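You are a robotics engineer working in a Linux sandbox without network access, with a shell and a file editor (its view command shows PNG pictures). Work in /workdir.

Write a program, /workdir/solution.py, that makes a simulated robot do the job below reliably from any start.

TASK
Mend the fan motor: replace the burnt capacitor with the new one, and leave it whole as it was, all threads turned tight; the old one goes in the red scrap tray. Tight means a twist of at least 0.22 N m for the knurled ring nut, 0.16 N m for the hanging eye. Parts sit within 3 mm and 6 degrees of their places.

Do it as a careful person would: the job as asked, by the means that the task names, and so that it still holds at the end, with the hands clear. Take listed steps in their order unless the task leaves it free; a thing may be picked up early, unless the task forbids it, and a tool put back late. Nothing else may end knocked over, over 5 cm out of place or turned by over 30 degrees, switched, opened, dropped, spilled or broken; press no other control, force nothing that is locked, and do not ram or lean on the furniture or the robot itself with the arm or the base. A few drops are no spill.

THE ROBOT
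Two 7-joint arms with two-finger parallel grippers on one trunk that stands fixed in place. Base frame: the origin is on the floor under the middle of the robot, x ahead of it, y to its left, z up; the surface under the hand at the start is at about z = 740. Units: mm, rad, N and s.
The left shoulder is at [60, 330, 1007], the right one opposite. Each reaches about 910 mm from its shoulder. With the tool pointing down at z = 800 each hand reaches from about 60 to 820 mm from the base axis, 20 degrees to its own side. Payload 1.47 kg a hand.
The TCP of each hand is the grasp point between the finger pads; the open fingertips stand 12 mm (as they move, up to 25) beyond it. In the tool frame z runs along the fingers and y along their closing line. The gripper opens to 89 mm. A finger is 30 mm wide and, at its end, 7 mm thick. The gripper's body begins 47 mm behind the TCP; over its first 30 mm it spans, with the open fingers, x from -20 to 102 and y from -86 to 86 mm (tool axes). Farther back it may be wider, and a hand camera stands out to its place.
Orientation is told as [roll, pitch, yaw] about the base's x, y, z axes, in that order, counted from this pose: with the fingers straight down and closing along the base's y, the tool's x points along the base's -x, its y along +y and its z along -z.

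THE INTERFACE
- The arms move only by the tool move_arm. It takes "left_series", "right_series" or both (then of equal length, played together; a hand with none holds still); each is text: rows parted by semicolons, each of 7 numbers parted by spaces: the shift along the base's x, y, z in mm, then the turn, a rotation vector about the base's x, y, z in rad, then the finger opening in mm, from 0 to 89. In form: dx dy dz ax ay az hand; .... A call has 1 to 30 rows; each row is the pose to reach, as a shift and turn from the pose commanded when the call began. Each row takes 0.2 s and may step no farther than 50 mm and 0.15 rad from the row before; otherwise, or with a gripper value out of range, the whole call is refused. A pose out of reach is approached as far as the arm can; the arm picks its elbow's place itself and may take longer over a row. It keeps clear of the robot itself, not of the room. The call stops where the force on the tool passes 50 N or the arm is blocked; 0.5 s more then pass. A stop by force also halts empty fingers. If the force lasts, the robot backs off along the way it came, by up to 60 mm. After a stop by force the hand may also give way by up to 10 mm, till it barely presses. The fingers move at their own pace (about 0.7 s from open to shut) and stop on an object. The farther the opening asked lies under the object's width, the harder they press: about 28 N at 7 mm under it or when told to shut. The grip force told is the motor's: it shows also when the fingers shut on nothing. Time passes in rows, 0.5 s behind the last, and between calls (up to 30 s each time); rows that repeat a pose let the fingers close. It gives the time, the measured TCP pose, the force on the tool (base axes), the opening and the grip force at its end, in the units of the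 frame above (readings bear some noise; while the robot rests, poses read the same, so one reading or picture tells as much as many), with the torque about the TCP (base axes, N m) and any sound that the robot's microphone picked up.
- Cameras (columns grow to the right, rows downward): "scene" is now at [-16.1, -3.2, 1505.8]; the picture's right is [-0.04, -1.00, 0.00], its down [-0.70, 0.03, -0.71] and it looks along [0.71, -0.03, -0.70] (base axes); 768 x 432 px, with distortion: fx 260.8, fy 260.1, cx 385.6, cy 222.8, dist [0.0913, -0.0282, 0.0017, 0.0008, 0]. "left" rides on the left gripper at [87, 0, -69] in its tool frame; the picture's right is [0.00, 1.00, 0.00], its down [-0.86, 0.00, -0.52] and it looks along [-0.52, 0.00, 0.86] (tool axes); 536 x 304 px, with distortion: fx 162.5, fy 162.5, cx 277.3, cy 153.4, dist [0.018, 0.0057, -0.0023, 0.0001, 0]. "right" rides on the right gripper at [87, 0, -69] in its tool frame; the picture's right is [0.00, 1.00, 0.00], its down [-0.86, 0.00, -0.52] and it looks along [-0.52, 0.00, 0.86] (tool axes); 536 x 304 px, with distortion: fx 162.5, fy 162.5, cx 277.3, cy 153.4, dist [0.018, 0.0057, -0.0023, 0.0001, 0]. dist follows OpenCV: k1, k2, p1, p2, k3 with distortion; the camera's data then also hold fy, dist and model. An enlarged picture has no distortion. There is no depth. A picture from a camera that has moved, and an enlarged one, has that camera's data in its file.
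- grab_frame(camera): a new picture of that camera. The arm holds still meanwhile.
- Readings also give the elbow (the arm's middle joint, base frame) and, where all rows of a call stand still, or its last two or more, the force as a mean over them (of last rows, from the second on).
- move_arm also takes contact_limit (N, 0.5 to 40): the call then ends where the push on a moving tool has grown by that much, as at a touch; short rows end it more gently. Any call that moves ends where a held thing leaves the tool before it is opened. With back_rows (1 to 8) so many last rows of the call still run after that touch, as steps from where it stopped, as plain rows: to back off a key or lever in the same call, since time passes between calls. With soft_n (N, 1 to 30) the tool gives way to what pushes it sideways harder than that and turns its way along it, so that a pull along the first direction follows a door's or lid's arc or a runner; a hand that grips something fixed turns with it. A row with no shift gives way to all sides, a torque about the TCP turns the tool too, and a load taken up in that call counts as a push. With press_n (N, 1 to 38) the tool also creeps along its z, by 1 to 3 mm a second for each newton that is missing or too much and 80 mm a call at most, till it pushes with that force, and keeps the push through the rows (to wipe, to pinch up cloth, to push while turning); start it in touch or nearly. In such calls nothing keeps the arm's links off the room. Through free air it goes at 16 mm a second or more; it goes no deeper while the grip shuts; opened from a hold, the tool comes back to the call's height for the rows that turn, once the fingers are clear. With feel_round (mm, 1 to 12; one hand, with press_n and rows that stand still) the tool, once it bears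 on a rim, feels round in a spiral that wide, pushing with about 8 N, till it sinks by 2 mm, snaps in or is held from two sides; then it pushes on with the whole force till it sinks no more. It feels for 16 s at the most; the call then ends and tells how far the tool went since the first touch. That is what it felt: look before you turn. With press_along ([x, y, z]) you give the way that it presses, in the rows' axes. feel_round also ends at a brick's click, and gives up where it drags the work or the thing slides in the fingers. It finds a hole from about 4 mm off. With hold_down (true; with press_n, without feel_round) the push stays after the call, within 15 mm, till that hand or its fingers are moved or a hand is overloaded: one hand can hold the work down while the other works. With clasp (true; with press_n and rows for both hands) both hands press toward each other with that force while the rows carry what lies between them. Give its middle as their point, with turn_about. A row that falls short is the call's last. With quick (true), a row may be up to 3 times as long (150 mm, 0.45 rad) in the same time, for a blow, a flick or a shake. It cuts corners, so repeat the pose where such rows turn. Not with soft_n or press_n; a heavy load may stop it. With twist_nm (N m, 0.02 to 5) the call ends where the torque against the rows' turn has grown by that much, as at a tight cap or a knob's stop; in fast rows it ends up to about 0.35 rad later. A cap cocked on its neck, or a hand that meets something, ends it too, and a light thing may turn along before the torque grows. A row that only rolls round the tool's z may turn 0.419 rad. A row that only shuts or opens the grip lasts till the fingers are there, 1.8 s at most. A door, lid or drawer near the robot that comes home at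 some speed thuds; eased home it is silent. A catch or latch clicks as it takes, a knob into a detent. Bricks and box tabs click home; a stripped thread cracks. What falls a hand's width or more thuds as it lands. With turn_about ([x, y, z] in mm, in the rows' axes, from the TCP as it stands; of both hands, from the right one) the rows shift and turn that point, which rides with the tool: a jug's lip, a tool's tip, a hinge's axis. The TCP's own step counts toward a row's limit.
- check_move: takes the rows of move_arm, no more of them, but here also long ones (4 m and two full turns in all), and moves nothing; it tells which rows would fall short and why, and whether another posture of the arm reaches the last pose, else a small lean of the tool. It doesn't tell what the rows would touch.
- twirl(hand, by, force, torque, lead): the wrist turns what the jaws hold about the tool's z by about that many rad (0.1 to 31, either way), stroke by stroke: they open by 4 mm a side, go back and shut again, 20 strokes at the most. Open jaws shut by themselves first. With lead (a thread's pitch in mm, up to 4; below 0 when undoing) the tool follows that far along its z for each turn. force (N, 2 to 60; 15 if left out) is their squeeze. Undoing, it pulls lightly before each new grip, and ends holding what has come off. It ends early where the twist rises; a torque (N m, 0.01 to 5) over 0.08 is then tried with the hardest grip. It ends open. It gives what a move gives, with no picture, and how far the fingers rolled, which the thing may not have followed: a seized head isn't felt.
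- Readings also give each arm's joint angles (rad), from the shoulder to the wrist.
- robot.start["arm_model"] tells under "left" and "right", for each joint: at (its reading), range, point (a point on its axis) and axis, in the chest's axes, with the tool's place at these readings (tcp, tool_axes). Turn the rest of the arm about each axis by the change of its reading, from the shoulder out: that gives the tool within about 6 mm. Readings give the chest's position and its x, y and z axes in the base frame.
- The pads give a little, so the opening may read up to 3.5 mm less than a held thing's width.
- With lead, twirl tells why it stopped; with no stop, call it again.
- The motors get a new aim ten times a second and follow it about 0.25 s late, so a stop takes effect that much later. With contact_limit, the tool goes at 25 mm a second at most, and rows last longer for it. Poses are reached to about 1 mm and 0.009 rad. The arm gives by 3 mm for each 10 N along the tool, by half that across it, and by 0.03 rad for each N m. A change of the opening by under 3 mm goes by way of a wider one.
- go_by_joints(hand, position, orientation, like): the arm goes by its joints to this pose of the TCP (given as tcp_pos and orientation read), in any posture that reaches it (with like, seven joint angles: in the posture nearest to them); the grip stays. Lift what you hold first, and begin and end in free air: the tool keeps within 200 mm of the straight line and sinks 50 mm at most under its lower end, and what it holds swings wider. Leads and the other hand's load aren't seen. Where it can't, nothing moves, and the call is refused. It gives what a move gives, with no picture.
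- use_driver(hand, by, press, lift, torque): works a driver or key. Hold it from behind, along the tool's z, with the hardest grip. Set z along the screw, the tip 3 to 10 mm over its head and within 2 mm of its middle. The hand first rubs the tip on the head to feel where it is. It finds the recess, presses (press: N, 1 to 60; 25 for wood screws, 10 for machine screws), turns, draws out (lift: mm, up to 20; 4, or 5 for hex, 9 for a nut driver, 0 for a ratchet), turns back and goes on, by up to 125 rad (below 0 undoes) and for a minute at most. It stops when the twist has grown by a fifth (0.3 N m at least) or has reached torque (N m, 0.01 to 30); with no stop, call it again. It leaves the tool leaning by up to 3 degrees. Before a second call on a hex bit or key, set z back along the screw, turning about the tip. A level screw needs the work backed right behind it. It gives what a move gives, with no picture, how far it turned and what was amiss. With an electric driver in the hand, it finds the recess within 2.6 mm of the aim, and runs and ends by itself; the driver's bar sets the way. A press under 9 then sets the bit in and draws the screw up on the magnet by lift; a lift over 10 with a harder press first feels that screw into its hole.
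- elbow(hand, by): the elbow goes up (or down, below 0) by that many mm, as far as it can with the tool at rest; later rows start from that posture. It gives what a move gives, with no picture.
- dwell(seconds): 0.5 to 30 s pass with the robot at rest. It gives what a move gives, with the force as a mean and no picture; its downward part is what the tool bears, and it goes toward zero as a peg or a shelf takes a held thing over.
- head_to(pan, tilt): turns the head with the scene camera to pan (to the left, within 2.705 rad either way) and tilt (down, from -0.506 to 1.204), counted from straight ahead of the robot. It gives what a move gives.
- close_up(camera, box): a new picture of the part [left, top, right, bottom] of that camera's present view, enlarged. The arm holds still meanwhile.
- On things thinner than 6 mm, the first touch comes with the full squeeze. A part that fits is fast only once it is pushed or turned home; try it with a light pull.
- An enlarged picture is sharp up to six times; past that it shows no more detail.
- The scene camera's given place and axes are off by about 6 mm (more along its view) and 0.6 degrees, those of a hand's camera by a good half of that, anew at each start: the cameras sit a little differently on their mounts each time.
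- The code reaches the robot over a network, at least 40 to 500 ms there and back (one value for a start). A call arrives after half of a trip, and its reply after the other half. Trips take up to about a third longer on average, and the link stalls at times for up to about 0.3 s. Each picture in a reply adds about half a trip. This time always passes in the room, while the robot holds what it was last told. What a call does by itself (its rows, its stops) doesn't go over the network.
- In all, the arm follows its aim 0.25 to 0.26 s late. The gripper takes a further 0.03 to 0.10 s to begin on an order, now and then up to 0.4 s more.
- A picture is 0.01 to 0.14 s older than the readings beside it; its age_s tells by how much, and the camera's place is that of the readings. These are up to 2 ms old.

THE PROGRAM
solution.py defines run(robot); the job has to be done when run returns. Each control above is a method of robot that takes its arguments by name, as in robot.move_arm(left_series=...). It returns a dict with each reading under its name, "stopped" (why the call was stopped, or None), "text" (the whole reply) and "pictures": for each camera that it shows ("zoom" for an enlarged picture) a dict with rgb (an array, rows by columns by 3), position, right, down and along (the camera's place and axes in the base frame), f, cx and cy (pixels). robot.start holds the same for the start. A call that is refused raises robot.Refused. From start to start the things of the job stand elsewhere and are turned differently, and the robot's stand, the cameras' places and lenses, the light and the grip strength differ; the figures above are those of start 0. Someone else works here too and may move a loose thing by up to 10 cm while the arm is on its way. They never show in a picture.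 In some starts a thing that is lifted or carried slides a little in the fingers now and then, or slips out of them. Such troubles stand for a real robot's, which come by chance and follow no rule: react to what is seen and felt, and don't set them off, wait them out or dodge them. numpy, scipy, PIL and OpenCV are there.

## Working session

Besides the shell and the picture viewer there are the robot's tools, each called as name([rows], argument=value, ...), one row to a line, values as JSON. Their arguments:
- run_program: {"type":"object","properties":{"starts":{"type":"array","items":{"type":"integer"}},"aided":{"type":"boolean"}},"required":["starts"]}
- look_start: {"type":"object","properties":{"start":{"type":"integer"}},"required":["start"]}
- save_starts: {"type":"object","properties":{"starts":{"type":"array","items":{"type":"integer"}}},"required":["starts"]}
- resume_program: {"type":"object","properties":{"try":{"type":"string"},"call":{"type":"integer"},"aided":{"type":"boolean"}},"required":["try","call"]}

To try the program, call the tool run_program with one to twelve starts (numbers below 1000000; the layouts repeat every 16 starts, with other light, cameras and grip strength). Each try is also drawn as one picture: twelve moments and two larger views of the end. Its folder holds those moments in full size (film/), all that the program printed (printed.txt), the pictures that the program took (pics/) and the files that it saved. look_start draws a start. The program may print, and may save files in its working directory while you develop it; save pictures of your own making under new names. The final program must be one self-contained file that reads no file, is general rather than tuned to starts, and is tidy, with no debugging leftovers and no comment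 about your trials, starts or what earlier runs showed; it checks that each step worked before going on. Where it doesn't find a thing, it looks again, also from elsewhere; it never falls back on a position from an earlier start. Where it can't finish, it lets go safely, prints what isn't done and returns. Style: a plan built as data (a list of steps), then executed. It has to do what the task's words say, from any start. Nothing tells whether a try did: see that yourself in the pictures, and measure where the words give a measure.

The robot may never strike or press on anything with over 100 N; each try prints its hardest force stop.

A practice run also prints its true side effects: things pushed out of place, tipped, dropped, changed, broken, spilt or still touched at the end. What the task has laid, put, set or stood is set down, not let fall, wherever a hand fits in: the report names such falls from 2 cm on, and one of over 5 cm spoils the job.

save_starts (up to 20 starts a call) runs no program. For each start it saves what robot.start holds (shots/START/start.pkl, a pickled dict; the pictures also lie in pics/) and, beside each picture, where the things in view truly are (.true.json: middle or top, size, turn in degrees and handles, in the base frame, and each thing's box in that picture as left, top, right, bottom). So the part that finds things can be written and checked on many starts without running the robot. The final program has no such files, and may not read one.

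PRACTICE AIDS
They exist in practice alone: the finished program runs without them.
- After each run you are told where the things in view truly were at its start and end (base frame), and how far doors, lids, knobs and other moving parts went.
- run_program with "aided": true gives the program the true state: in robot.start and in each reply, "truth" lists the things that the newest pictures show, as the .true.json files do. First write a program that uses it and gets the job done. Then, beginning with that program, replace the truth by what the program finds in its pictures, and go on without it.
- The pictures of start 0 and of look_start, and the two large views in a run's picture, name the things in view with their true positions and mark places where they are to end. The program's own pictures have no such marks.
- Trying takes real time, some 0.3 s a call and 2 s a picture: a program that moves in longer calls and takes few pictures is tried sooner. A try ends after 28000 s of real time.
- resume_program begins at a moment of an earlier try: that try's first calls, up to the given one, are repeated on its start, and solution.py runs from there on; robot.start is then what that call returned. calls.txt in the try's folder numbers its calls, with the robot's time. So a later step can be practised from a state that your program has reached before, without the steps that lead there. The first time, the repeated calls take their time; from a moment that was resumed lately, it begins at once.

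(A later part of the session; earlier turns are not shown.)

View /workdir/dev/check105.png

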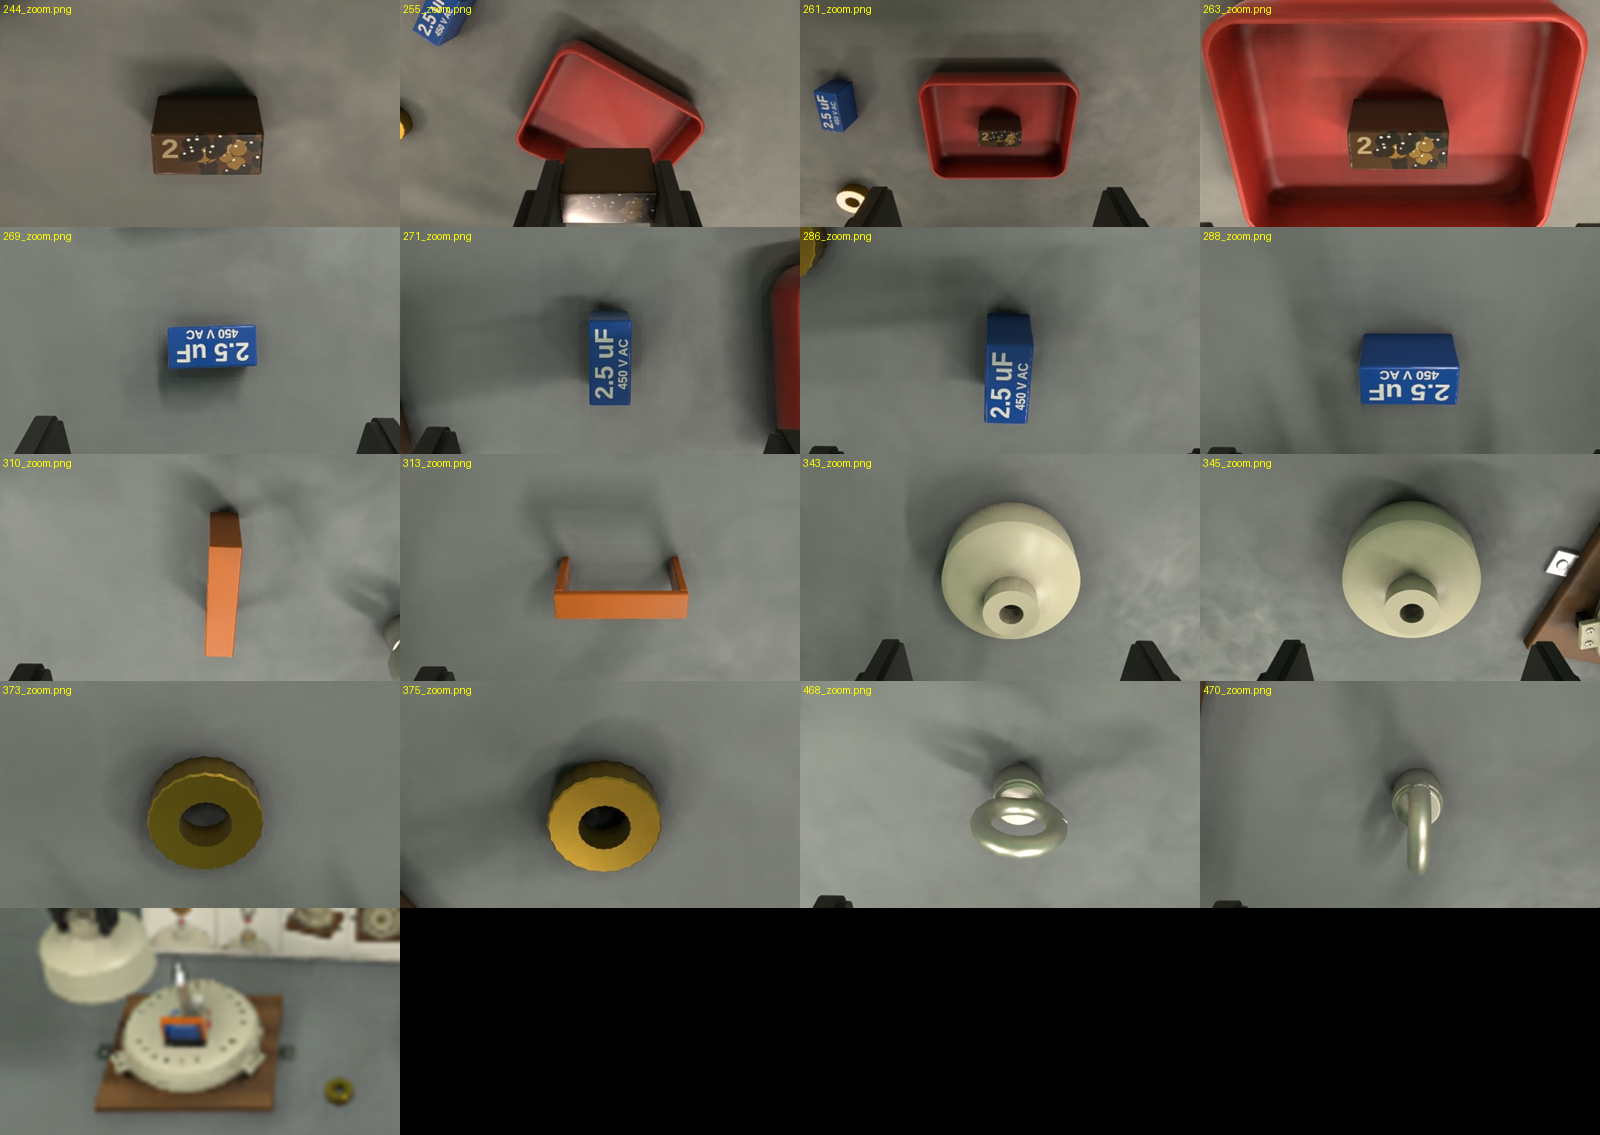

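run_program(starts=[112,113,114,115,116,117,118,119,120,121,122,123])

```text
start 112: the program ran to its end; ended at 799 s after 483 calls; force stops 0; side effects: none; picture: runs/059_start112/film.png
truly, at the start (base frame, mm): canopy middle [700.0, 150.0, 840.0], turned -90.0 degrees; new capacitor middle [556.0, 76.0, 754.0], turned -96.0 degrees; knurled ring nut middle [700.0, 150.0, 884.0], turned -90.0 degrees; hanging eye middle [700.0, 150.0, 920.0], turned -90.0 degrees; fan scrap tray top [730.0, -210.0, 744.0], turned -90.0 degrees
truly, at the end (base frame, mm): canopy middle [701.0, 149.0, 840.0], turned -90.0 degrees; new capacitor middle [669.0, 150.0, 820.0], turned -91.0 degrees; knurled ring nut middle [700.0, 150.0, 884.0], turned -164.0 degrees; hanging eye middle [700.0, 150.0, 920.0], turned 93.0 degrees; burnt capacitor middle [742.0, -214.0, 758.0], turned -90.0 degrees; fan scrap tray top [730.0, -210.0, 744.0], turned -90.0 degrees
The fan motor is mended.

start 113: the program ran to its end; ended at 906 s after 479 calls; force stops 0; side effects: none; picture: runs/059_start113/film.png
truly, at the start (base frame, mm): canopy middle [600.0, 150.0, 840.0], turned -90.0 degrees; new capacitor middle [496.0, -126.0, 754.0], turned -133.0 degrees; knurled ring nut middle [600.0, 150.0, 884.0], turned -90.0 degrees; hanging eye middle [600.0, 150.0, 920.0], turned -90.0 degrees; fan scrap tray top [642.0, -92.0, 744.0], turned 92.0 degrees
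truly, at the end (base frame, mm): canopy middle [601.0, 150.0, 840.0], turned -90.0 degrees; new capacitor middle [569.0, 150.0, 820.0], turned -90.0 degrees; knurled ring nut middle [600.0, 150.0, 884.0], turned 164.0 degrees; hanging eye middle [600.0, 150.0, 920.0], turned 92.0 degrees; burnt capacitor middle [652.0, -91.0, 758.0], turned -89.0 degrees; fan scrap tray top [642.0, -92.0, 744.0], turned 92.0 degrees
The fan motor is mended.

start 114: the program ran to its end; ended at 1075 s after 563 calls; force stops 0; side effects: none; picture: runs/059_start114/film.png
truly, at the start (base frame, mm): canopy middle [600.0, 50.0, 840.0], turned -90.0 degrees; new capacitor middle [685.0, -113.0, 754.0], turned -58.0 degrees; knurled ring nut middle [600.0, 50.0, 884.0], turned -90.0 degrees; hanging eye middle [600.0, 50.0, 920.0], turned -90.0 degrees; fan scrap tray top [501.0, -200.0, 744.0], turned 177.0 degrees
truly, at the end (base frame, mm): canopy middle [601.0, 50.0, 840.0], turned -90.0 degrees; new capacitor middle [569.0, 50.0, 820.0], turned -90.0 degrees; knurled ring nut middle [600.0, 50.0, 884.0], turned -163.0 degrees; hanging eye middle [600.0, 50.0, 920.0], turned 93.0 degrees; burnt capacitor middle [504.0, -200.0, 758.0], turned -3.0 degrees; fan scrap tray top [501.0, -200.0, 744.0], turned 177.0 degrees
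Trouble: the canopy does not go into its place.
Trouble: the canopy does not go into its place.
The fan motor is mended.

start 115: the program ran to its end; ended at 1009 s after 511 calls; force stops 0; side effects: none; picture: runs/059_start115/film.png
truly, at the start (base frame, mm): canopy middle [700.0, 100.0, 840.0], turned -90.0 degrees; new capacitor middle [590.0, -130.0, 754.0], turned -142.0 degrees; knurled ring nut middle [700.0, 100.0, 884.0], turned -90.0 degrees; hanging eye middle [700.0, 100.0, 920.0], turned -90.0 degrees; fan scrap tray top [730.0, -260.0, 744.0], turned -90.0 degrees
truly, at the end (base frame, mm): canopy middle [701.0, 100.0, 840.0], turned -90.0 degrees; new capacitor middle [669.0, 100.0, 820.0], turned -90.0 degrees; knurled ring nut middle [700.0, 100.0, 884.0], turned 165.0 degrees; hanging eye middle [700.0, 100.0, 920.0], turned 91.0 degrees; burnt capacitor middle [737.0, -259.0, 758.0], turned -90.0 degrees; fan scrap tray top [730.0, -260.0, 744.0], turned -90.0 degrees
The fan motor is mended.

start 116: the program ran to its end; ended at 855 s after 518 calls; force stops 0; side effects: none; picture: runs/059_start116/film.png
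truly, at the start (base frame, mm): canopy middle [600.0, 250.0, 840.0], turned -90.0 degrees; new capacitor middle [600.0, 50.0, 754.0], turned 164.0 degrees; knurled ring nut middle [600.0, 250.0, 884.0], turned -90.0 degrees; hanging eye middle [600.0, 250.0, 920.0], turned -90.0 degrees; fan scrap tray top [560.0, -54.0, 744.0], turned -180.0 degrees
truly, at the end (base frame, mm): canopy middle [601.0, 249.0, 840.0], turned -58.0 degrees; new capacitor middle [569.0, 250.0, 820.0], turned -90.0 degrees; knurled ring nut middle [600.0, 250.0, 884.0], turned -162.0 degrees; hanging eye middle [600.0, 250.0, 920.0], turned 96.0 degrees; burnt capacitor middle [562.0, -52.0, 758.0], turned 0.0 degrees; fan scrap tray top [560.0, -54.0, 744.0], turned -180.0 degrees
Trouble: the fingers missed the canopy.
The fan motor is mended.

start 117: the program ran to its end; ended at 935 s after 517 calls; force stops 0; side effects: none; picture: runs/059_start117/film.png
truly, at the start (base frame, mm): canopy middle [600.0, 200.0, 840.0], turned -90.0 degrees; new capacitor middle [480.0, 43.0, 754.0], turned 42.0 degrees; knurled ring nut middle [600.0, 200.0, 884.0], turned -90.0 degrees; hanging eye middle [600.0, 200.0, 920.0], turned -90.0 degrees; fan scrap tray top [630.0, -160.0, 744.0], turned -90.0 degrees
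truly, at the end (base frame, mm): canopy middle [600.0, 199.0, 840.0], turned -90.0 degrees; new capacitor middle [569.0, 200.0, 820.0], turned -90.0 degrees; knurled ring nut middle [600.0, 200.0, 884.0], turned -150.0 degrees; hanging eye middle [600.0, 200.0, 920.0], turned 91.0 degrees; burnt capacitor middle [636.0, -161.0, 758.0], turned -90.0 degrees; fan scrap tray top [630.0, -160.0, 744.0], turned -90.0 degrees
The fan motor is mended.

start 118: the program ran to its end; ended at 1036 s after 492 calls; force stops 0; side effects: none; picture: runs/059_start118/film.png
truly, at the start (base frame, mm): canopy middle [650.0, 250.0, 840.0], turned -90.0 degrees; new capacitor middle [451.0, 196.0, 754.0], turned -114.0 degrees; knurled ring nut middle [650.0, 250.0, 884.0], turned -90.0 degrees; hanging eye middle [650.0, 250.0, 920.0], turned -90.0 degrees; fan scrap tray top [654.0, 11.0, 744.0], turned -126.0 degrees
truly, at the end (base frame, mm): canopy middle [651.0, 249.0, 840.0], turned -90.0 degrees; new capacitor middle [619.0, 250.0, 820.0], turned -91.0 degrees; knurled ring nut middle [650.0, 250.0, 884.0], turned 178.0 degrees; hanging eye middle [650.0, 250.0, 920.0], turned 95.0 degrees; burnt capacitor middle [657.0, 13.0, 758.0], turned 53.0 degrees; fan scrap tray top [654.0, 11.0, 744.0], turned -126.0 degrees
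The fan motor is mended.

start 119: the program ran to its end; ended at 823 s after 472 calls; force stops 0; side effects: none; picture: runs/059_start119/film.png
truly, at the start (base frame, mm): canopy middle [600.0, 200.0, 840.0], turned -90.0 degrees; new capacitor middle [390.0, 156.0, 754.0], turned -159.0 degrees; knurled ring nut middle [600.0, 200.0, 884.0], turned -90.0 degrees; hanging eye middle [600.0, 200.0, 920.0], turned -90.0 degrees; fan scrap tray top [630.0, -160.0, 744.0], turned -90.0 degrees
truly, at the end (base frame, mm): canopy middle [601.0, 200.0, 840.0], turned -90.0 degrees; new capacitor middle [569.0, 200.0, 820.0], turned -90.0 degrees; knurled ring nut middle [600.0, 200.0, 884.0], turned -152.0 degrees; hanging eye middle [600.0, 200.0, 920.0], turned 92.0 degrees; burnt capacitor middle [635.0, -161.0, 758.0], turned -89.0 degrees; fan scrap tray top [630.0, -160.0, 744.0], turned -90.0 degrees
The fan motor is mended.

start 120: the program ran to its end; ended at 811 s after 476 calls; force stops 0; side effects: none; picture: runs/059_start120/film.png
truly, at the start (base frame, mm): canopy middle [600.0, 150.0, 840.0], turned -90.0 degrees; new capacitor middle [675.0, -12.0, 754.0], turned -18.0 degrees; knurled ring nut middle [600.0, 150.0, 884.0], turned -90.0 degrees; hanging eye middle [600.0, 150.0, 920.0], turned -90.0 degrees; fan scrap tray top [630.0, -210.0, 744.0], turned -90.0 degrees
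truly, at the end (base frame, mm): canopy middle [601.0, 150.0, 840.0], turned -90.0 degrees; new capacitor middle [569.0, 150.0, 820.0], turned -90.0 degrees; knurled ring nut middle [600.0, 150.0, 884.0], turned -167.0 degrees; hanging eye middle [600.0, 150.0, 920.0], turned 92.0 degrees; burnt capacitor middle [629.0, -206.0, 758.0], turned -90.0 degrees; fan scrap tray top [630.0, -210.0, 744.0], turned -90.0 degrees
The fan motor is mended.

start 121: the program ran to its end; ended at 860 s after 503 calls; force stops 0; side effects: none; picture: runs/059_start121/film.png
truly, at the start (base frame, mm): canopy middle [650.0, 200.0, 840.0], turned -90.0 degrees; new capacitor middle [703.0, -18.0, 754.0], turned -9.0 degrees; knurled ring nut middle [650.0, 200.0, 884.0], turned -90.0 degrees; hanging eye middle [650.0, 200.0, 920.0], turned -90.0 degrees; fan scrap tray top [680.0, -160.0, 744.0], turned -90.0 degrees
truly, at the end (base frame, mm): canopy middle [651.0, 200.0, 840.0], turned -90.0 degrees; new capacitor middle [619.0, 200.0, 820.0], turned -91.0 degrees; knurled ring nut middle [650.0, 200.0, 884.0], turned -151.0 degrees; hanging eye middle [650.0, 200.0, 920.0], turned 98.0 degrees; burnt capacitor middle [693.0, -165.0, 758.0], turned -90.0 degrees; fan scrap tray top [680.0, -160.0, 744.0], turned -90.0 degrees
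The fan motor is mended.

start 122: the program ran to its end; ended at 884 s after 523 calls; force stops 0; side effects: none; picture: runs/059_start122/film.png
truly, at the start (base frame, mm): canopy middle [700.0, 300.0, 840.0], turned -90.0 degrees; new capacitor middle [583.0, 229.0, 754.0], turned -73.0 degrees; knurled ring nut middle [700.0, 300.0, 884.0], turned -90.0 degrees; hanging eye middle [700.0, 300.0, 920.0], turned -90.0 degrees; fan scrap tray top [569.0, 72.0, 744.0], turned 140.0 degrees
truly, at the end (base frame, mm): canopy middle [701.0, 300.0, 840.0], turned -62.0 degrees; new capacitor middle [669.0, 300.0, 820.0], turned -90.0 degrees; knurled ring nut middle [700.0, 300.0, 884.0], turned -167.0 degrees; hanging eye middle [700.0, 300.0, 920.0], turned 94.0 degrees; burnt capacitor middle [571.0, 73.0, 758.0], turned -40.0 degrees; fan scrap tray top [569.0, 72.0, 744.0], turned 140.0 degrees
Trouble: the fingers missed the canopy.
The fan motor is mended.

start 123: the program ran to its end; ended at 812 s after 500 calls; force stops 0; side effects: none; picture: runs/059_start123/film.png
truly, at the start (base frame, mm): canopy middle [600.0, 250.0, 840.0], turned -90.0 degrees; new capacitor middle [464.0, 359.0, 754.0], turned 61.0 degrees; knurled ring nut middle [600.0, 250.0, 884.0], turned -90.0 degrees; hanging eye middle [600.0, 250.0, 920.0], turned -90.0 degrees; fan scrap tray top [630.0, -110.0, 744.0], turned -90.0 degrees
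truly, at the end (base frame, mm): canopy middle [601.0, 250.0, 840.0], turned -90.0 degrees; new capacitor middle [569.0, 250.0, 820.0], turned -90.0 degrees; knurled ring nut middle [600.0, 250.0, 884.0], turned -166.0 degrees; hanging eye middle [600.0, 250.0, 920.0], turned 92.0 degrees; burnt capacitor middle [632.0, -113.0, 758.0], turned 90.0 degrees; fan scrap tray top [630.0, -110.0, 744.0], turned -90.0 degrees
The fan motor is mended.
```

```bash
cd /workdir && cp solution.py dev/clean_v8.py && sed -n 600,930p solution.py
```

```text
                           for (reading, rays), jitter in zip(sightings, jitters)])
        spots = (spots - foot - x[:3]) @ [1, 1j, 0]
        return np.abs(spots), np.exp(1j * VENT_COUNT * np.angle(spots))

    def misses(x):
        radii, phases = vents(x)
        return np.r_[(radii - VENT_RADIUS) / 0.15, np.angle(phases / phases.sum()) / VENT_COUNT * VENT_RADIUS / 0.15, x / doubts]
    doubts = np.array([30, 30, doubt] + [4] * 3 + [0.006] * 3 + [0.35] * 3 * len(sightings))
    fit = least_squares(misses, np.zeros(len(doubts)), loss="soft_l1", f_scale=2.0, x_scale=doubts)
    if np.median(np.abs(fit.fun)) > 2:
        raise Trouble("the views of the motor do not agree")
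    camera.error = Pose(fit.x[3:6], turn(fit.x[6:9]))
    return upright(foot + fit.x[:3], np.angle(vents(fit.x)[1].sum()) / VENT_COUNT)


# ---------------------------------------------------------------- fitting shapes to pictures

FREE = np.diag([1, 1, 1, 0.04, 0.04, 0.04])  # steps of a pose: a shift, and a turn about the part's middle
ON_TABLE, SPIN = FREE[[0, 1, 5]], FREE[[5]]


@dataclass(frozen=True)
class Match:
    pose: Pose
    score: float
    outline: float  # the share of the outline that lies on edges
    fill: float     # the share of the inside that has the part's colour

    def beats(self, other, margin):
        return self.score > other.score + margin * abs(other.score)


class Evidence:
    """What a picture says for a part: its colour inside a silhouette, and edges along the outline."""
    PAD = 200

    def __init__(self, view, part, near):
        self.view, self.part = view, part
        self.scale = view.f / np.linalg.norm(near - view.pos)
        self.size = self.scale * part.size
        steep, cosine, sine = view.slopes
        faint = max(0.008, 3 * np.percentile(steep, 30))
        ridge = (steep / cv2.dilate(steep, square(2))) ** 2 * steep ** 2 / (steep ** 2 + faint ** 2)
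        black = view.tint("black")
        seen = 1 - cv2.erode(black, square(1))
        self.tint = tint = view.tint(part.tint, self.scale)
        self.marks = np.zeros_like(tint)
        if part is NEW:
            self.marks = cv2.morphologyEx(tint, cv2.MORPH_BLACKHAT, square(3.5 * self.scale))
        if part is OLD:  # its top is mottled rather than brown
            mottled = cv2.morphologyEx(ramp(steep, 0.012, 0.03), cv2.MORPH_CLOSE, square(3 * self.scale))
            tint = np.maximum(tint, 0.7 * view.tint("warm") * cv2.morphologyEx(mottled, cv2.MORPH_OPEN, square(4 * self.scale)))
        if part is NUT:  # its glare tells nothing either way
            tint = np.maximum(tint, view.tint("white") / 2)
        colour = (2 * (tint + self.marks) - 1) * (1 - black)
        layers = np.dstack([colour, ridge * cosine * seen, ridge * sine * seen, seen])
        self.layers = np.pad(layers.astype(np.float32), ((self.PAD,) * 2, (self.PAD,) * 2, (0, 0)))

    def template(self, pose):
        """The silhouette's corner in the layers, and the weights of its pixels."""
        outlines = [self.view.project(pose.carry(piece)) for piece in self.part.pieces]
        corner = np.floor(np.vstack(outlines).min(0)).astype(int) - 3
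        size = np.minimum(np.ceil(np.vstack(outlines).max(0)).astype(int) + 4 - corner, 600)
        mask = np.zeros(size[::-1] * 3, np.uint8)
        for outline in outlines:
            cv2.fillConvexPoly(mask, cv2.convexHull(np.int32(((outline - corner) * 3 + 1) * 8)), 255, shift=3)
        mask = cv2.GaussianBlur(cv2.resize(mask, tuple(size), interpolation=cv2.INTER_AREA) / np.float32(255), (3, 3), 0.6)
        dx, dy = cv2.Sobel(mask, -1, 1, 0) / 8, cv2.Sobel(mask, -1, 0, 1) / 8
        steep = np.hypot(dx, dy) + 1e-6
        edge = np.dstack([(dx * dx - dy * dy) / steep, 2 * dx * dy / steep, -0.2 * steep]) / np.float32(1.5 * self.size)
        return corner + self.PAD, np.dstack([mask / np.float32(self.size ** 2), edge])

    def window(self, corner, size):
        if (corner < 0).any() or (corner + size > self.layers.shape[1::-1]).any():
            return np.zeros((*size[::-1], 4), np.float32)
        return self.layers[corner[1]:corner[1] + size[1], corner[0]:corner[0] + size[0]]

    def judge(self, pose):
        """The score of a pose, and the shares of its outline and its inside that the picture bears out."""
        corner, weights = self.template(pose)
        layers = self.window(corner, np.array(weights.shape[1::-1]))
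        colour, cosine, sine, length = np.einsum("ijk,ijk->k", layers, weights)
        area = np.einsum("ij,ij", layers[..., 3], weights[..., 0])
        length = min(length, 0.5 * weights[..., 3].sum())
        return colour + cosine + sine + length, (cosine + sine) / (-3 * length), (1 + colour / max(area, 1e-6)) / 2

    def markings(self, pose):
        """How well the marks on the new capacitor fit a pose."""
        for side, z, marks in MARKINGS:
            facing = side * pose.axes[:, 2] @ unit(self.view.pos - pose.carry(z * UP))
            if facing > 0.15:
                return facing * sum(sign * self.view.sample(self.marks, pose.carry(twin_patches(x, y, z))).mean()
                                    for sign, x, y in marks)
        return 0.0

    def blending(self, pose):
        """The share of the picture close round a pose that has the part's colour too."""
        outside = np.ones(self.tint.shape, np.uint8)
        cv2.fillConvexPoly(outside, cv2.convexHull(np.int32(self.view.project(pose.carry(self.part.points)))), 0)
        away = cv2.distanceTransform(outside, cv2.DIST_L2, 5) / self.scale
        alike, surroundings = self.tint > 0.75, (away > 2) & (away < 7)
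        if self.part is OLD and not outside.all():  # wood has its hue, but is lighter
            light = self.view.smooth.max(2)
            alike &= light < 1.5 * np.percentile(light[outside == 0], 30) + 2
        return alike[surroundings].mean() if surroundings.any() else 1.0

    def slide(self, pose, reach):
        """Slides a pose on its level to where it fits best."""
        corner, weights = self.template(pose)
        span = min(int(reach * self.scale) + 1, self.PAD // 2)
        layers = self.window(corner - span, np.array(weights.shape[1::-1]) + 2 * span)
        shift = np.array(cv2.minMaxLoc(cv2.matchTemplate(layers, weights, cv2.TM_CCORR))[3]) - span
        middle = pose.carry(self.part.middle)
        return pose.shifted(self.view.on_level(self.view.project(middle) + shift, middle[2]) - middle)


class Matcher:
    """Fits a part to one or more pictures."""

    def __init__(self, views, part, near):
        self.views, self.part = views, part
        self.fine = [Evidence(view, part, near) for view in views]
        self.coarse = [Evidence(e.view.shrunk(min(1.0, 40 / e.size)), part, near) for e in self.fine]

    def judge(self, pose, evidence=None):
        return Match(pose, *np.mean([e.judge(pose) for e in evidence or self.fine], axis=0))

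    def convinces(self, match):
        blending = np.mean([evidence.blending(match.pose) for evidence in self.fine])
        return match.outline > max(0.38, blending + 0.2) and match.fill > 0.3 and match.outline + match.fill > 1.05

    def climb(self, pose, moves, evidence):
        """The best match near a pose, by the allowed moves."""
        middle = pose.carry(self.part.middle)

        def moved(x):
            shift, swing = np.split(x @ moves * 2.5 / evidence[0].scale, 2)
            return Pose(middle + shift + turn(swing) @ (pose.pos - middle), turn(swing) @ pose.axes)
        simplex = np.vstack([np.zeros(len(moves)), np.eye(len(moves))]) - 1 / (len(moves) + 1)
        best = minimize(lambda x: 0.001 * x @ x - self.judge(moved(x), evidence).score, simplex[0], method="Nelder-Mead",
                        options=dict(initial_simplex=simplex, xatol=0.08, fatol=1.0, maxfev=15 * len(moves) ** 2))
        return self.judge(moved(best.x), evidence)

    def fit(self, guesses, reach, moves=ON_TABLE):
        """The best match, from coarse to fine, starting from several guesses."""
        def best(matches, count):
            return sorted(matches, key=lambda match: -match.score)[:count]
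        guesses = [self.coarse[0].slide(guess, reach) if reach else guess for guess in guesses]
        matches = best((self.judge(guess, self.coarse) for guess in guesses), 6)
        matches = best((self.climb(match.pose, moves, self.coarse) for match in matches), 3)
        return best((self.climb(match.pose, moves, self.fine) for match in matches), 1)[0]

    def fit_resting(self, places, known):
        """The best match of the part resting near one of the places: upright, toppled, or else leaning on something.

        A single picture tells poorly on which side and how high a part lies, so what is known of that then holds.
        """
        guesses = [pose for place in places for pose in self.part.ways_to_rest(np.array(place))]
        if known and len(self.views) == 1:
            guesses = [pose for pose in guesses if self.part.rests_alike(pose, known)] or guesses
        groups = [pose for pose in guesses if pose.stands], [pose for pose in guesses if not pose.stands]
        matches = [self.fit(group, 35) for group in groups if group]
        match = matches[-1] if matches[-1].beats(matches[0], 0.1) else matches[0]
        if len(self.views) > 1 and (len(places) > 1 or not self.convinces(match)):
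            leaning = self.climb(match.pose, FREE, self.fine)
            match = leaning if leaning.beats(match, 0.2) else match
        return self.read_markings(match) if self.part is NEW else match

    def read_markings(self, match):
        """Of the four poses that give the new capacitor the same silhouette, the one that its markings bear out."""
        poses = [match.pose, *(match.pose @ self.part.half_turn(axis) for axis in (X, Y, UP))]
        return self.judge(max(poses, key=lambda pose: sum(evidence.markings(pose) for evidence in self.fine)))


# ---------------------------------------------------------------- the bench

CELL = 4.0
GRID = np.stack(np.meshgrid(np.arange(100, 1200, CELL), np.arange(-760, 860, CELL), indexing="ij"), -1)
PLATE = (GRID[..., 0] < 230) & (np.abs(GRID[..., 1]) < 220)  # between the arms, level with the table: parts can roll on to it


def cell_of(points):
    index = np.clip(np.round((points[..., :2] - GRID[0, 0]) / CELL), 0, np.array(GRID.shape[:2]) - 1).astype(int)
    return index[..., 0], index[..., 1]


def relief(pieces):
    """A chart of the tops of convex pieces."""
    chart = np.zeros(GRID.shape[:2], np.float32)
    for piece in sorted(pieces, key=lambda piece: piece[:, 2].max()):
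        corners = np.int32((piece[:, 1::-1] - GRID[0, 0, ::-1]) / CELL * 16)
        cv2.fillConvexPoly(chart, cv2.convexHull(corners), float(piece[:, 2].max()), shift=4)
    return chart


def disc(radius):
    return cv2.getStructuringElement(cv2.MORPH_ELLIPSE, (2 * round(radius / CELL) + 1,) * 2)


def widened(chart, margin):
    return cv2.dilate(np.float32(chart), disc(margin))


def patches(mask, narrowest):
    """The connected patches of a mask without its narrow parts: for each cell, the area of its patch."""
    _, labels, stats, _ = cv2.connectedComponentsWithStats(cv2.morphologyEx(np.uint8(mask), cv2.MORPH_OPEN, disc(narrowest / 2)))
    return (labels > 0) * stats[labels, cv2.CC_STAT_AREA] * CELL ** 2


def hull(mask):
    return relief([np.c_[GRID[mask], np.ones(mask.sum())]] if mask.any() else []) > 0


def overlap(terrain, points):
    """How far a cloud of points (or each of several) must rise to be clear of a terrain."""
    return (terrain[cell_of(points)] - points[..., 2]).max(-1)


class Bench:
    """What is known of the table: where it is free, and where the motor, the leaflet and the loose things are."""

    def __init__(self):
        self.level = 740.0
        self.free = self.top = np.zeros(GRID.shape[:2], bool)
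        self.leaflet = np.zeros(GRID.shape[:2], np.float32)
        self.motor, self.eye_yaw = None, 0.0
        self.poses = {}  # of the parts that rest somewhere
        self.lost = {}   # the parts to be looked for, each with the point where to look first

    def cells(self, height=0.0):
        return np.dstack([GRID, np.full(GRID.shape[:2], self.level + height)])

    def chart(self, view):
        """Finds the table top, the motor and the leaflet in a picture from the head."""
        areas = patches(view.sample(view.tint("grey") * (view.slopes[0] < 0.025), self.cells()) > 0.5, 12)
        self.free = areas >= max(areas.max(), 1)
        self.top = hull(self.free)
        radii = np.hypot(*np.mgrid[-32:33, -32:33]) * CELL
        housing, board = np.float32(radii < 80), np.float32((radii > 85) & (radii < 125))
        cream = cv2.filter2D(view.sample(view.tint("cream"), self.cells(HOUSING_HEIGHT)), -1, housing / housing.sum())
        wood = cv2.filter2D(view.sample(view.tint("wood"), self.cells(BOARD_HEIGHT)), -1, board / board.sum())
        likeness = cream * wood * self.top
        if likeness.max() < 0.08:
            raise Trouble("the motor is not in sight")
        self.place_motor(upright(self.cells()[likeness == likeness.max()][0]))
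        outline = self.motor.carry(turned((150, 0), (120, 62), (80, 120), (35, 215)))
        behind_motor = relief([view.on_level(view.project(outline), self.level)]) > 0
        paper = widened(view.sample(view.tint("cream") + view.tint("white"), self.cells()) > 0.5, 4) > 0
        paper &= GRID[..., 0] > 350  # what is white and nearer than that is the robot's own shoulder
        behind_leaflet = hull(patches(paper & self.top & ~self.free & ~behind_motor, 16) > 60 ** 2)
        self.leaflet = np.minimum(LEAFLET_SLOPE * CELL * np.cumsum(behind_leaflet, axis=0), LEAFLET_HEIGHT)

    def place_motor(self, pose, parts=(EYE, NUT, CANOPY, CLIP, OLD)):
        self.motor, self.level = pose, pose.pos[2]
        self.poses.update({part: self.seat(part) for part in parts})

    def lose(self, part, pose=None):
        """Notes that a part is no longer where it was thought to be."""
        self.lost[part] = self.poses.pop(part, pose).carry(part.middle)

    def seat(self, part):
        return self.motor @ upright([part.seat[0], 0.0, part.seat[1]], self.eye_yaw if part is EYE else 0.0)

    def on_seat(self, part):
        """Whether a part stands in its place on the motor, be it home or loose."""
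        local = self.seat(part).inverse() @ self.poses.get(part, upright([0, 0, 0]))
        return np.hypot(*local.pos[:2]) < 6 and -4 < local.pos[2] < 22 and local.axes[2, 2] > 0.96

    def in_tray(self, part):
        local = self.poses[TRAY].inverse() @ self.poses.get(part, upright([0, 0, 0]))
        return (np.abs(local.carry(part.middle)) < [45, 60, 30]).all()

    def terrain(self, margin, skip=()):
        """A chart of the heights of all that stands on the table, widened by a margin."""
        pieces = [self.motor.carry(piece) for piece in BOARD + HOUSING + FITTINGS]
        pieces += [pose.carry(piece) for part, pose in self.poses.items() if part not in skip for piece in part.pieces]
        return widened(np.maximum(relief(pieces), self.level + self.leaflet), margin)

    def airspace(self):
        """The heights that a travelling hand stays above. A lost part may be anywhere, and lean on something."""
        unseen = max((part.height if part is TRAY else 2.6 * part.radius for part in self.lost), default=0.0)
        return np.maximum(self.terrain(14), self.level + unseen) + 20

    def spots(self, room):
        """Places on the table that are far enough from its edge and from all that stands on it."""
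        free = self.free & (self.terrain(0) < self.level + 1)
        return self.cells()[::4, ::4][cv2.distanceTransform(np.uint8(free), cv2.DIST_L2, 5)[::4, ::4] * CELL > room]

    def supports(self, part, place):
        """The heights of what a part may rest on near a place."""
        if part is TRAY:
            return [self.level]
        near = level_distance(GRID, place) < part.radius + 15
        heights, counts = np.unique(self.terrain(0, [part])[near], return_counts=True)
        heights = list(heights[(counts > 0.2 * counts.max(initial=0)) | (heights < self.level + 1)]) or [self.level]
        if level_distance(self.seat(part).pos, place) < 30:
            heights += [self.seat(part).pos[2], self.seat(part).pos[2] + 7]
        return heights

    def sightings(self, view, part):
        """Places where a picture shows a part's colour: first on the open table, then on the motor and in the tray."""
        view = view.shrunk(min(1.0, 0.6 * (view.pos[2] - self.level) / view.f))
        ground = view.on_level(np.dstack(np.mgrid[:view.rgb.shape[0], :view.rgb.shape[1]][::-1]), self.level)
        terrain, points = self.terrain(12), ground.copy()
        for z in np.arange(self.level + 4, min(view.pos[2] - 20, terrain.max()), 8):
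            higher = view.pos + (ground - view.pos) * (view.pos[2] - z) / (view.pos[2] - self.level)
            hit = terrain[cell_of(higher)] >= z
            points[hit] = higher[hit]
        cells = cell_of(points)
        covered = terrain > self.terrain(12, [other for other in self.poses if other is not TRAY])
        barred = covered | (widened(self.leaflet, 12) > 0) | ~(self.top | PLATE)
        known = barred[cells] | (level_distance(GRID[cells], points) > CELL)
        distances = np.linalg.norm(points - view.pos, axis=-1)
        share = ramp(view.tint(part.tint, view.f / np.median(distances)), 0.4, 0.7) * ~known
        areas = share * (distances / view.f) ** 2 * (((points - view.pos) @ view.pose.axes[:, 2]) / distances) ** 3
        places = []
        for zone in (points[..., 2] < self.level + 1, points[..., 2] >= self.level + 1):
            chart = np.zeros(GRID.shape[:2], np.float32)
            np.add.at(chart, cells, areas * zone)
            for _ in range(3):
                mass = cv2.filter2D(chart, -1, np.float32(disc(1.2 * part.radius)))
                if mass.max() < 0.2 * part.size ** 2:
                    break
                peak = GRID[mass == mass.max()][0]
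                near = zone & (level_distance(GRID[cells], peak) < 1.2 * part.radius + 2 * CELL)
                place = np.average(points[near], axis=0, weights=areas[near])
                places.append(view.on_level(view.project(place), place[2] + part.height / 2))
                chart[level_distance(GRID, peak) < 2 * part.radius] = 0
        return places
```

```bash
cd /workdir && sed -n 930,1230p solution.py
```

```text
# ---------------------------------------------------------------- getting about

def upper_corners(values):
    """The indices of the corners of the upper hull of evenly spaced values."""
    corners = []
    for k, value in enumerate(values):
        while len(corners) > 1:
            a, b = corners[-2:]
            if values[b] > values[a] + (value - values[a]) * (b - a) / (k - a) + 4:
                break
            corners.pop()
        corners.append(k)
    return corners


class Mover:
    """Takes the hands about over the bench, one at a time."""

    def __init__(self, robot):
        self.robot = robot
        self.hands = self.left, self.right = Hand(robot, "left"), Hand(robot, "right")
        self.bench = Bench()
        self.working = None

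    def rest(self):
        """Takes the working hand up and aside."""
        if self.working:
            self.travel(self.working, self.working.rest_pose())
            self.working.retire()
            self.working = None

    def travel(self, hand, goal):
        """Takes a hand to a pose, over whatever stands in the way. Close to things it comes down gently."""
        if self.working is not hand:
            self.rest()
            self.working = hand
        hand.unwind()
        swing, outline = hand.swing_to(goal), hand.outline()
        way, _ = hand.way_to(goal, swing)
        shares = np.linspace(0, 1, 41)
        lifts = np.maximum(overlap(self.bench.airspace(), np.array([way(t).carry(outline) for t in shares])), 0)
        corners = upper_corners(lifts)
        for before, k in zip([0] + corners, corners):
            if k or lifts[0] > 3:
                hand.go(hand.drawn_in(way(shares[k]).shifted(lifts[k] * UP)), swing * (shares[k] - shares[before]))
                if hand.stopped:
                    hand.stay(4)
                    raise Trouble(f"the {hand.side} hand was stopped on its way")
        if lifts[-1] > 1:
            hand.go(goal, step=5, contact_limit=8)
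        hand.expect(goal)

    def come_down(self, hand, tool, part):
        """Brings the open fingers down round a part."""
        top = self.bench.poses[part].carry(part.points)[:, 2].max()
        above = tool.shifted((top + 20 - tool.carry(hand_points(hand.grip))[:, 2].min()) * UP)
        self.travel(hand, above)
        hand.settle(above, within=1.5)
        if not hand.go(tool, step=5, contact_limit=8) and hand.pos[2] > tool.pos[2] + 2:
            self.bench.lose(part)
            hand.go(above, step=10)
            raise Trouble(f"the fingers met something at the {part.name}")
        hand.settle(tool)

    def touch_top(self, part, reach, force):
        """Feels for a part on its seat with the fingertips and presses on it; tells how far it stands over the seat."""
        hand = self.left
        opening = 0.0 if part is EYE else 8.0 if part.seat[0] else 22.0
        top = self.bench.seat(part).pos + (part.height + fingertip(opening)) * UP
        if level_distance(hand.pos, top) < 5 and hand.pose.axes[2, 2] < -0.999:
            above = tool_pose(top + reach * UP, hand.pose.yaw)
            hand.go(above, step=15)
        else:
            above = tool_pose(top + reach * UP, self.bench.motor.yaw)
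            self.travel(hand, above)
        hand.set_grip(opening)
        hand.settle(above, within=1.0)
        excess = -math.inf
        if hand.lower(reach + 9):
            hand.stay(6, press_n=force)
            excess = hand.pos[2] - top[2]
        hand.shift(20 * UP, step=10)
        return excess


# ---------------------------------------------------------------- finding things

class Finder(Mover):
    """Keeps the bench up to date from the cameras and by touch."""

    def __init__(self, robot):
        super().__init__(robot)
        self.head = Camera(robot)
        self.cameras = {hand: Camera(robot, hand) for hand in self.hands}
        self.gazes = itertools.cycle(((0.0, 0.8), (0.3, 0.7), (-0.3, 0.7)))  # pan and tilt, another for each survey

    def overview(self):
        self.rest()
        return self.head.look(block((260, 1050), (-480, 620), (self.bench.level,)))

    def survey(self):
        """Takes the arms out of the head's view and charts the table."""
        bench = self.bench
        for hand in self.hands:
            hand.retire()
        pan, tilt = next(self.gazes)
        self.robot.head_to(pan=pan, tilt=tilt)
        self.head.look()
        view = self.overview()
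        self.head.learn_grey(bench.cells()[40:175:4, 90:290:4].reshape(-1, 3), view)
        bench.chart(view)
        for camera in self.cameras.values():
            camera.learn_grey(bench.spots(20))
        for part in (NEW, TRAY):
            bench.lost[part] = next(iter(bench.sightings(view, part)), bench.motor.pos)

    def measure_motor(self):
        """Looks at the motor's vents from all sides and touches its top; this also calibrates the left camera."""
        hand, camera, bench = self.left, self.cameras[self.left], self.bench
        hand.grip = 89.0
        sightings = []
        for roll, lean in ((2.4, 0.0), (1.6, 0.3), (0.8, 0.0), (0.0, 0.4), (-0.8, 0.0), (-1.6, -0.3), (-2.4, 0.0)):
            foot = bench.motor.pos
            inward = unit((hand.shoulder - foot) * [1, 1, 0])
            tool = tool_pose(foot + 240 * UP + 45 * inward, hand.bearing(foot) + math.pi + roll, lean)
            self.travel(hand, tool.shifted(-tool.axes[:, 2] * [120, 120, 0]))
            view = camera.look(turned((95 if sightings else 130, HOUSING_HEIGHT)) + foot)
            if vents := find_vents(view, foot, bench.level + HOUSING_HEIGHT):
                sightings.append((camera.reading, vents[0]))
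                bench.place_motor(upright([*vents[1], bench.level]))
        if len(sightings) < 5:
            raise Trouble("the motor's vents are not in sight")
        bench.place_motor(calibrate(camera, sightings, bench.motor.pos, 10.0))
        excess = self.touch_top(EYE, 15, 4.0)
        if not abs(excess) < 8:
            raise Trouble("the top of the motor is not where it was seen")
        bench.place_motor(calibrate(camera, sightings, bench.motor.pos + excess * UP, 0.1))

    # ------------------------------------------------------------ looking closely

    def viewpoint(self, hand, target, distance, yaw, part=None):
        """A pose near a yaw from which a hand's camera sees a point from at least a distance, or None."""
        mount, outline = self.cameras[hand].mount, hand.outline()
        airspace, terrain = self.bench.airspace(), self.bench.terrain(0, [part])
        choices = itertools.product((0, 30, 60, 100, 150), (0.0, 0.3, 0.55, -0.25), SWINGS)
        for farther, lean, swing in sorted(choices, key=lambda c: c[0] / 150 + abs(c[1]) + abs(c[2])):
            tool = tool_pose([0, 0, 0], yaw + swing, lean)
            tool = tool.shifted(target - (tool @ mount).carry((distance + farther) * UP))
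            sight = np.linspace(target, (tool @ mount).pos, 40)[6:]
            if hand.reaches(tool) and overlap(airspace, tool.carry(outline)) < 0 and overlap(terrain, sight) < 0:
                return tool
        return None

    def look_at(self, part, place, hands, yaw=None):
        """Close pictures of a place, or None. The calibrated left camera takes two, a quarter turn apart."""
        distance = 140 + 1.2 * part.radius
        for hand in hands:
            if not hand.load:
                hand.grip = 89.0
            if tool := self.viewpoint(hand, place, distance, hand.pose.yaw if yaw is None else yaw, part):
                across, views = tool.yaw - math.copysign(1.6, hand.roll_for(tool)), []
                other = self.viewpoint(hand, place, distance, across, part) if hand is self.left else None
                for pose in filter(None, (other, tool)):
                    self.travel(hand, pose)
                    views.append(self.cameras[hand].look(ball(place, part.radius + 28)))
                return Matcher(views[::-1], part, place)
        return None

    def looks_on_motor(self, part, place, yaw):
        """Close pictures of a place on the motor; each further pair is taken from other sides."""
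        return filter(None, (self.look_at(part, place, [self.left], yaw + swing) for swing in (0.0, 0.8, 2.4)))

    def inspect(self, part, place, hand=None, yaw=None):
        """Looks closely for a part near a place and notes how it rests; tells whether it is there."""
        known = self.bench.poses.get(part)
        for _ in range(3):
            matcher = self.look_at(part, place, [hand] if hand else self.hands, yaw)
            if not matcher:
                return False
            match = matcher.fit_resting([[*place[:2], height] for height in self.bench.supports(part, place)], known)
            if not matcher.convinces(match):
                return False
            before, place = place, match.pose.carry(part.middle)
            if level_distance(before, place) < 20:
                break
        self.bench.poses[part] = part.nearest_alike(match.pose, known)
        self.bench.lost.pop(part, None)
        return True

    def confirm(self, part, hand, yaw=None):
        """Looks whether a part is still in its place, and for it if not."""
        if not self.inspect(part, self.bench.poses[part].carry(part.middle), hand, yaw):
            self.bench.lose(part)
            self.search(part)

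    def see_eye(self):
        """Finds which way the eye's ring stands on the shaft."""
        pose = self.bench.poses[EYE]
        for matcher in self.looks_on_motor(EYE, pose.carry(EYE.middle), self.bench.motor.yaw + 0.7):
            match = matcher.fit([pose.spun(k * ROUND) for k in range(12)], 0, SPIN)
            if match.outline > 0.3:
                self.bench.poses[EYE] = match.pose
                return
        raise Trouble("the hanging eye is not to be made out")

    def note_eye(self):
        self.see_eye()
        self.bench.eye_yaw = self.bench.poses[EYE].yaw - self.bench.motor.yaw

    def see_canopy_aslant(self):
        """Finds to which side the canopy leans when it is caught on the shaft's tip."""
        motor = self.bench.motor
        for matcher in self.looks_on_motor(CANOPY, motor.carry(CANOPY_ASLANT.carry(CANOPY.middle) * UP), self.left.pose.yaw):
            match = matcher.fit([motor.spun(k * ROUND / 2) @ CANOPY_ASLANT for k in range(48)], 0)
            if match.outline > 0.35:
                self.bench.poses[CANOPY] = match.pose
                return
        raise Trouble("the canopy is not to be made out")

    def see_socket(self):
        """Finds on which side of the shaft the clip sits."""
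        bench = self.bench
        motors = [bench.motor.spun(k * 2 * math.pi / VENT_COUNT) for k in range(VENT_COUNT)]
        for look in self.looks_on_motor(CANOPY, bench.seat(CANOPY).carry(25 * UP), bench.motor.yaw):
            matcher = Matcher(look.views, CLIP, bench.seat(CLIP).pos)
            matches = [matcher.judge(motor @ bench.motor.inverse() @ bench.seat(CLIP)) for motor in motors]
            best = np.argmax([match.score for match in matches])
            if matches[best].fill > 0.4:
                bench.place_motor(motors[best], (CLIP, OLD))
                return
        raise Trouble("the clip is not to be made out")

    # ------------------------------------------------------------ searching

    def look_round(self, place):
        """A wide picture of the table round a place, or None."""
        target = np.array([*place[:2], max(self.bench.terrain(10)[cell_of(place)], self.bench.level + 100)])
        for hand in self.hands:
            if tool := self.viewpoint(hand, target, 190, hand.pose.yaw):
                self.travel(hand, tool)
                return self.cameras[hand].look()
        return None

    def outlooks(self, place):
        """Pictures of the table: round a place, from the head, from all sides of the motor, and close to the robot."""
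        yield self.look_round(place)
        yield self.overview()
        for k in range(6):
            yield self.look_round(self.bench.motor.carry(rot_z(k * math.pi / 3) @ [-170, 0, 0]))
        yield self.look_round(GRID[PLATE].mean(0) + [60, 0])

    def feel_on_shaft(self, part):
        """Feels whether a part is on the shaft, and notes how it rests there."""
        excess = self.touch_top(part, 225 - part.seat[1] - part.height, 4.0)
        if part is CANOPY and excess > 20:
            self.see_canopy_aslant()
        elif -3 < excess < 20:
            self.bench.poses[part] = self.bench.seat(part).shifted(excess * UP)
            if part is EYE:
                self.see_eye()
        return part in self.bench.poses

    def search(self, part):
        """Finds a lost part."""
        bench = self.bench
        if part not in bench.lost:
            return
        place = bench.lost[part]
        if part in (EYE, NUT, CANOPY) and level_distance(place, bench.motor.pos) < 40 + 1.5 * part.radius:
            if self.feel_on_shaft(part):
                del bench.lost[part]
                return
        if self.inspect(part, np.array([*place[:2], min(bench.supports(part, place))]) + part.middle):
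            return
        tried = []
        for view in filter(None, self.outlooks(place)):
            for sighting in bench.sightings(view, part):
                if all(level_distance(sighting, other) > 15 for other in tried):
                    tried.append(sighting)
                    if self.inspect(part, sighting):
                        return
        raise Trouble(f"the {part.name} is nowhere to be seen")


# ---------------------------------------------------------------- picking up and setting down

@dataclass(frozen=True, eq=False)
class Grasp:
    hand: Hand
    tool: Pose            # in the part's frame
    width: float
    opening: float
    tipping: float = 0.0  # the turn about the closing line before the part is set down
    run_in: float = 0.0   # the last of the way, on which the fingers go in lengthwise

    def fits(self, pose, terrain):
        tool, points = pose @ self.tool, hand_points(self.width, (self.width + self.opening) / 2, self.opening)
        return self.hand.reaches(tool) and overlap(terrain, tool.carry(points)) < -0.5
```

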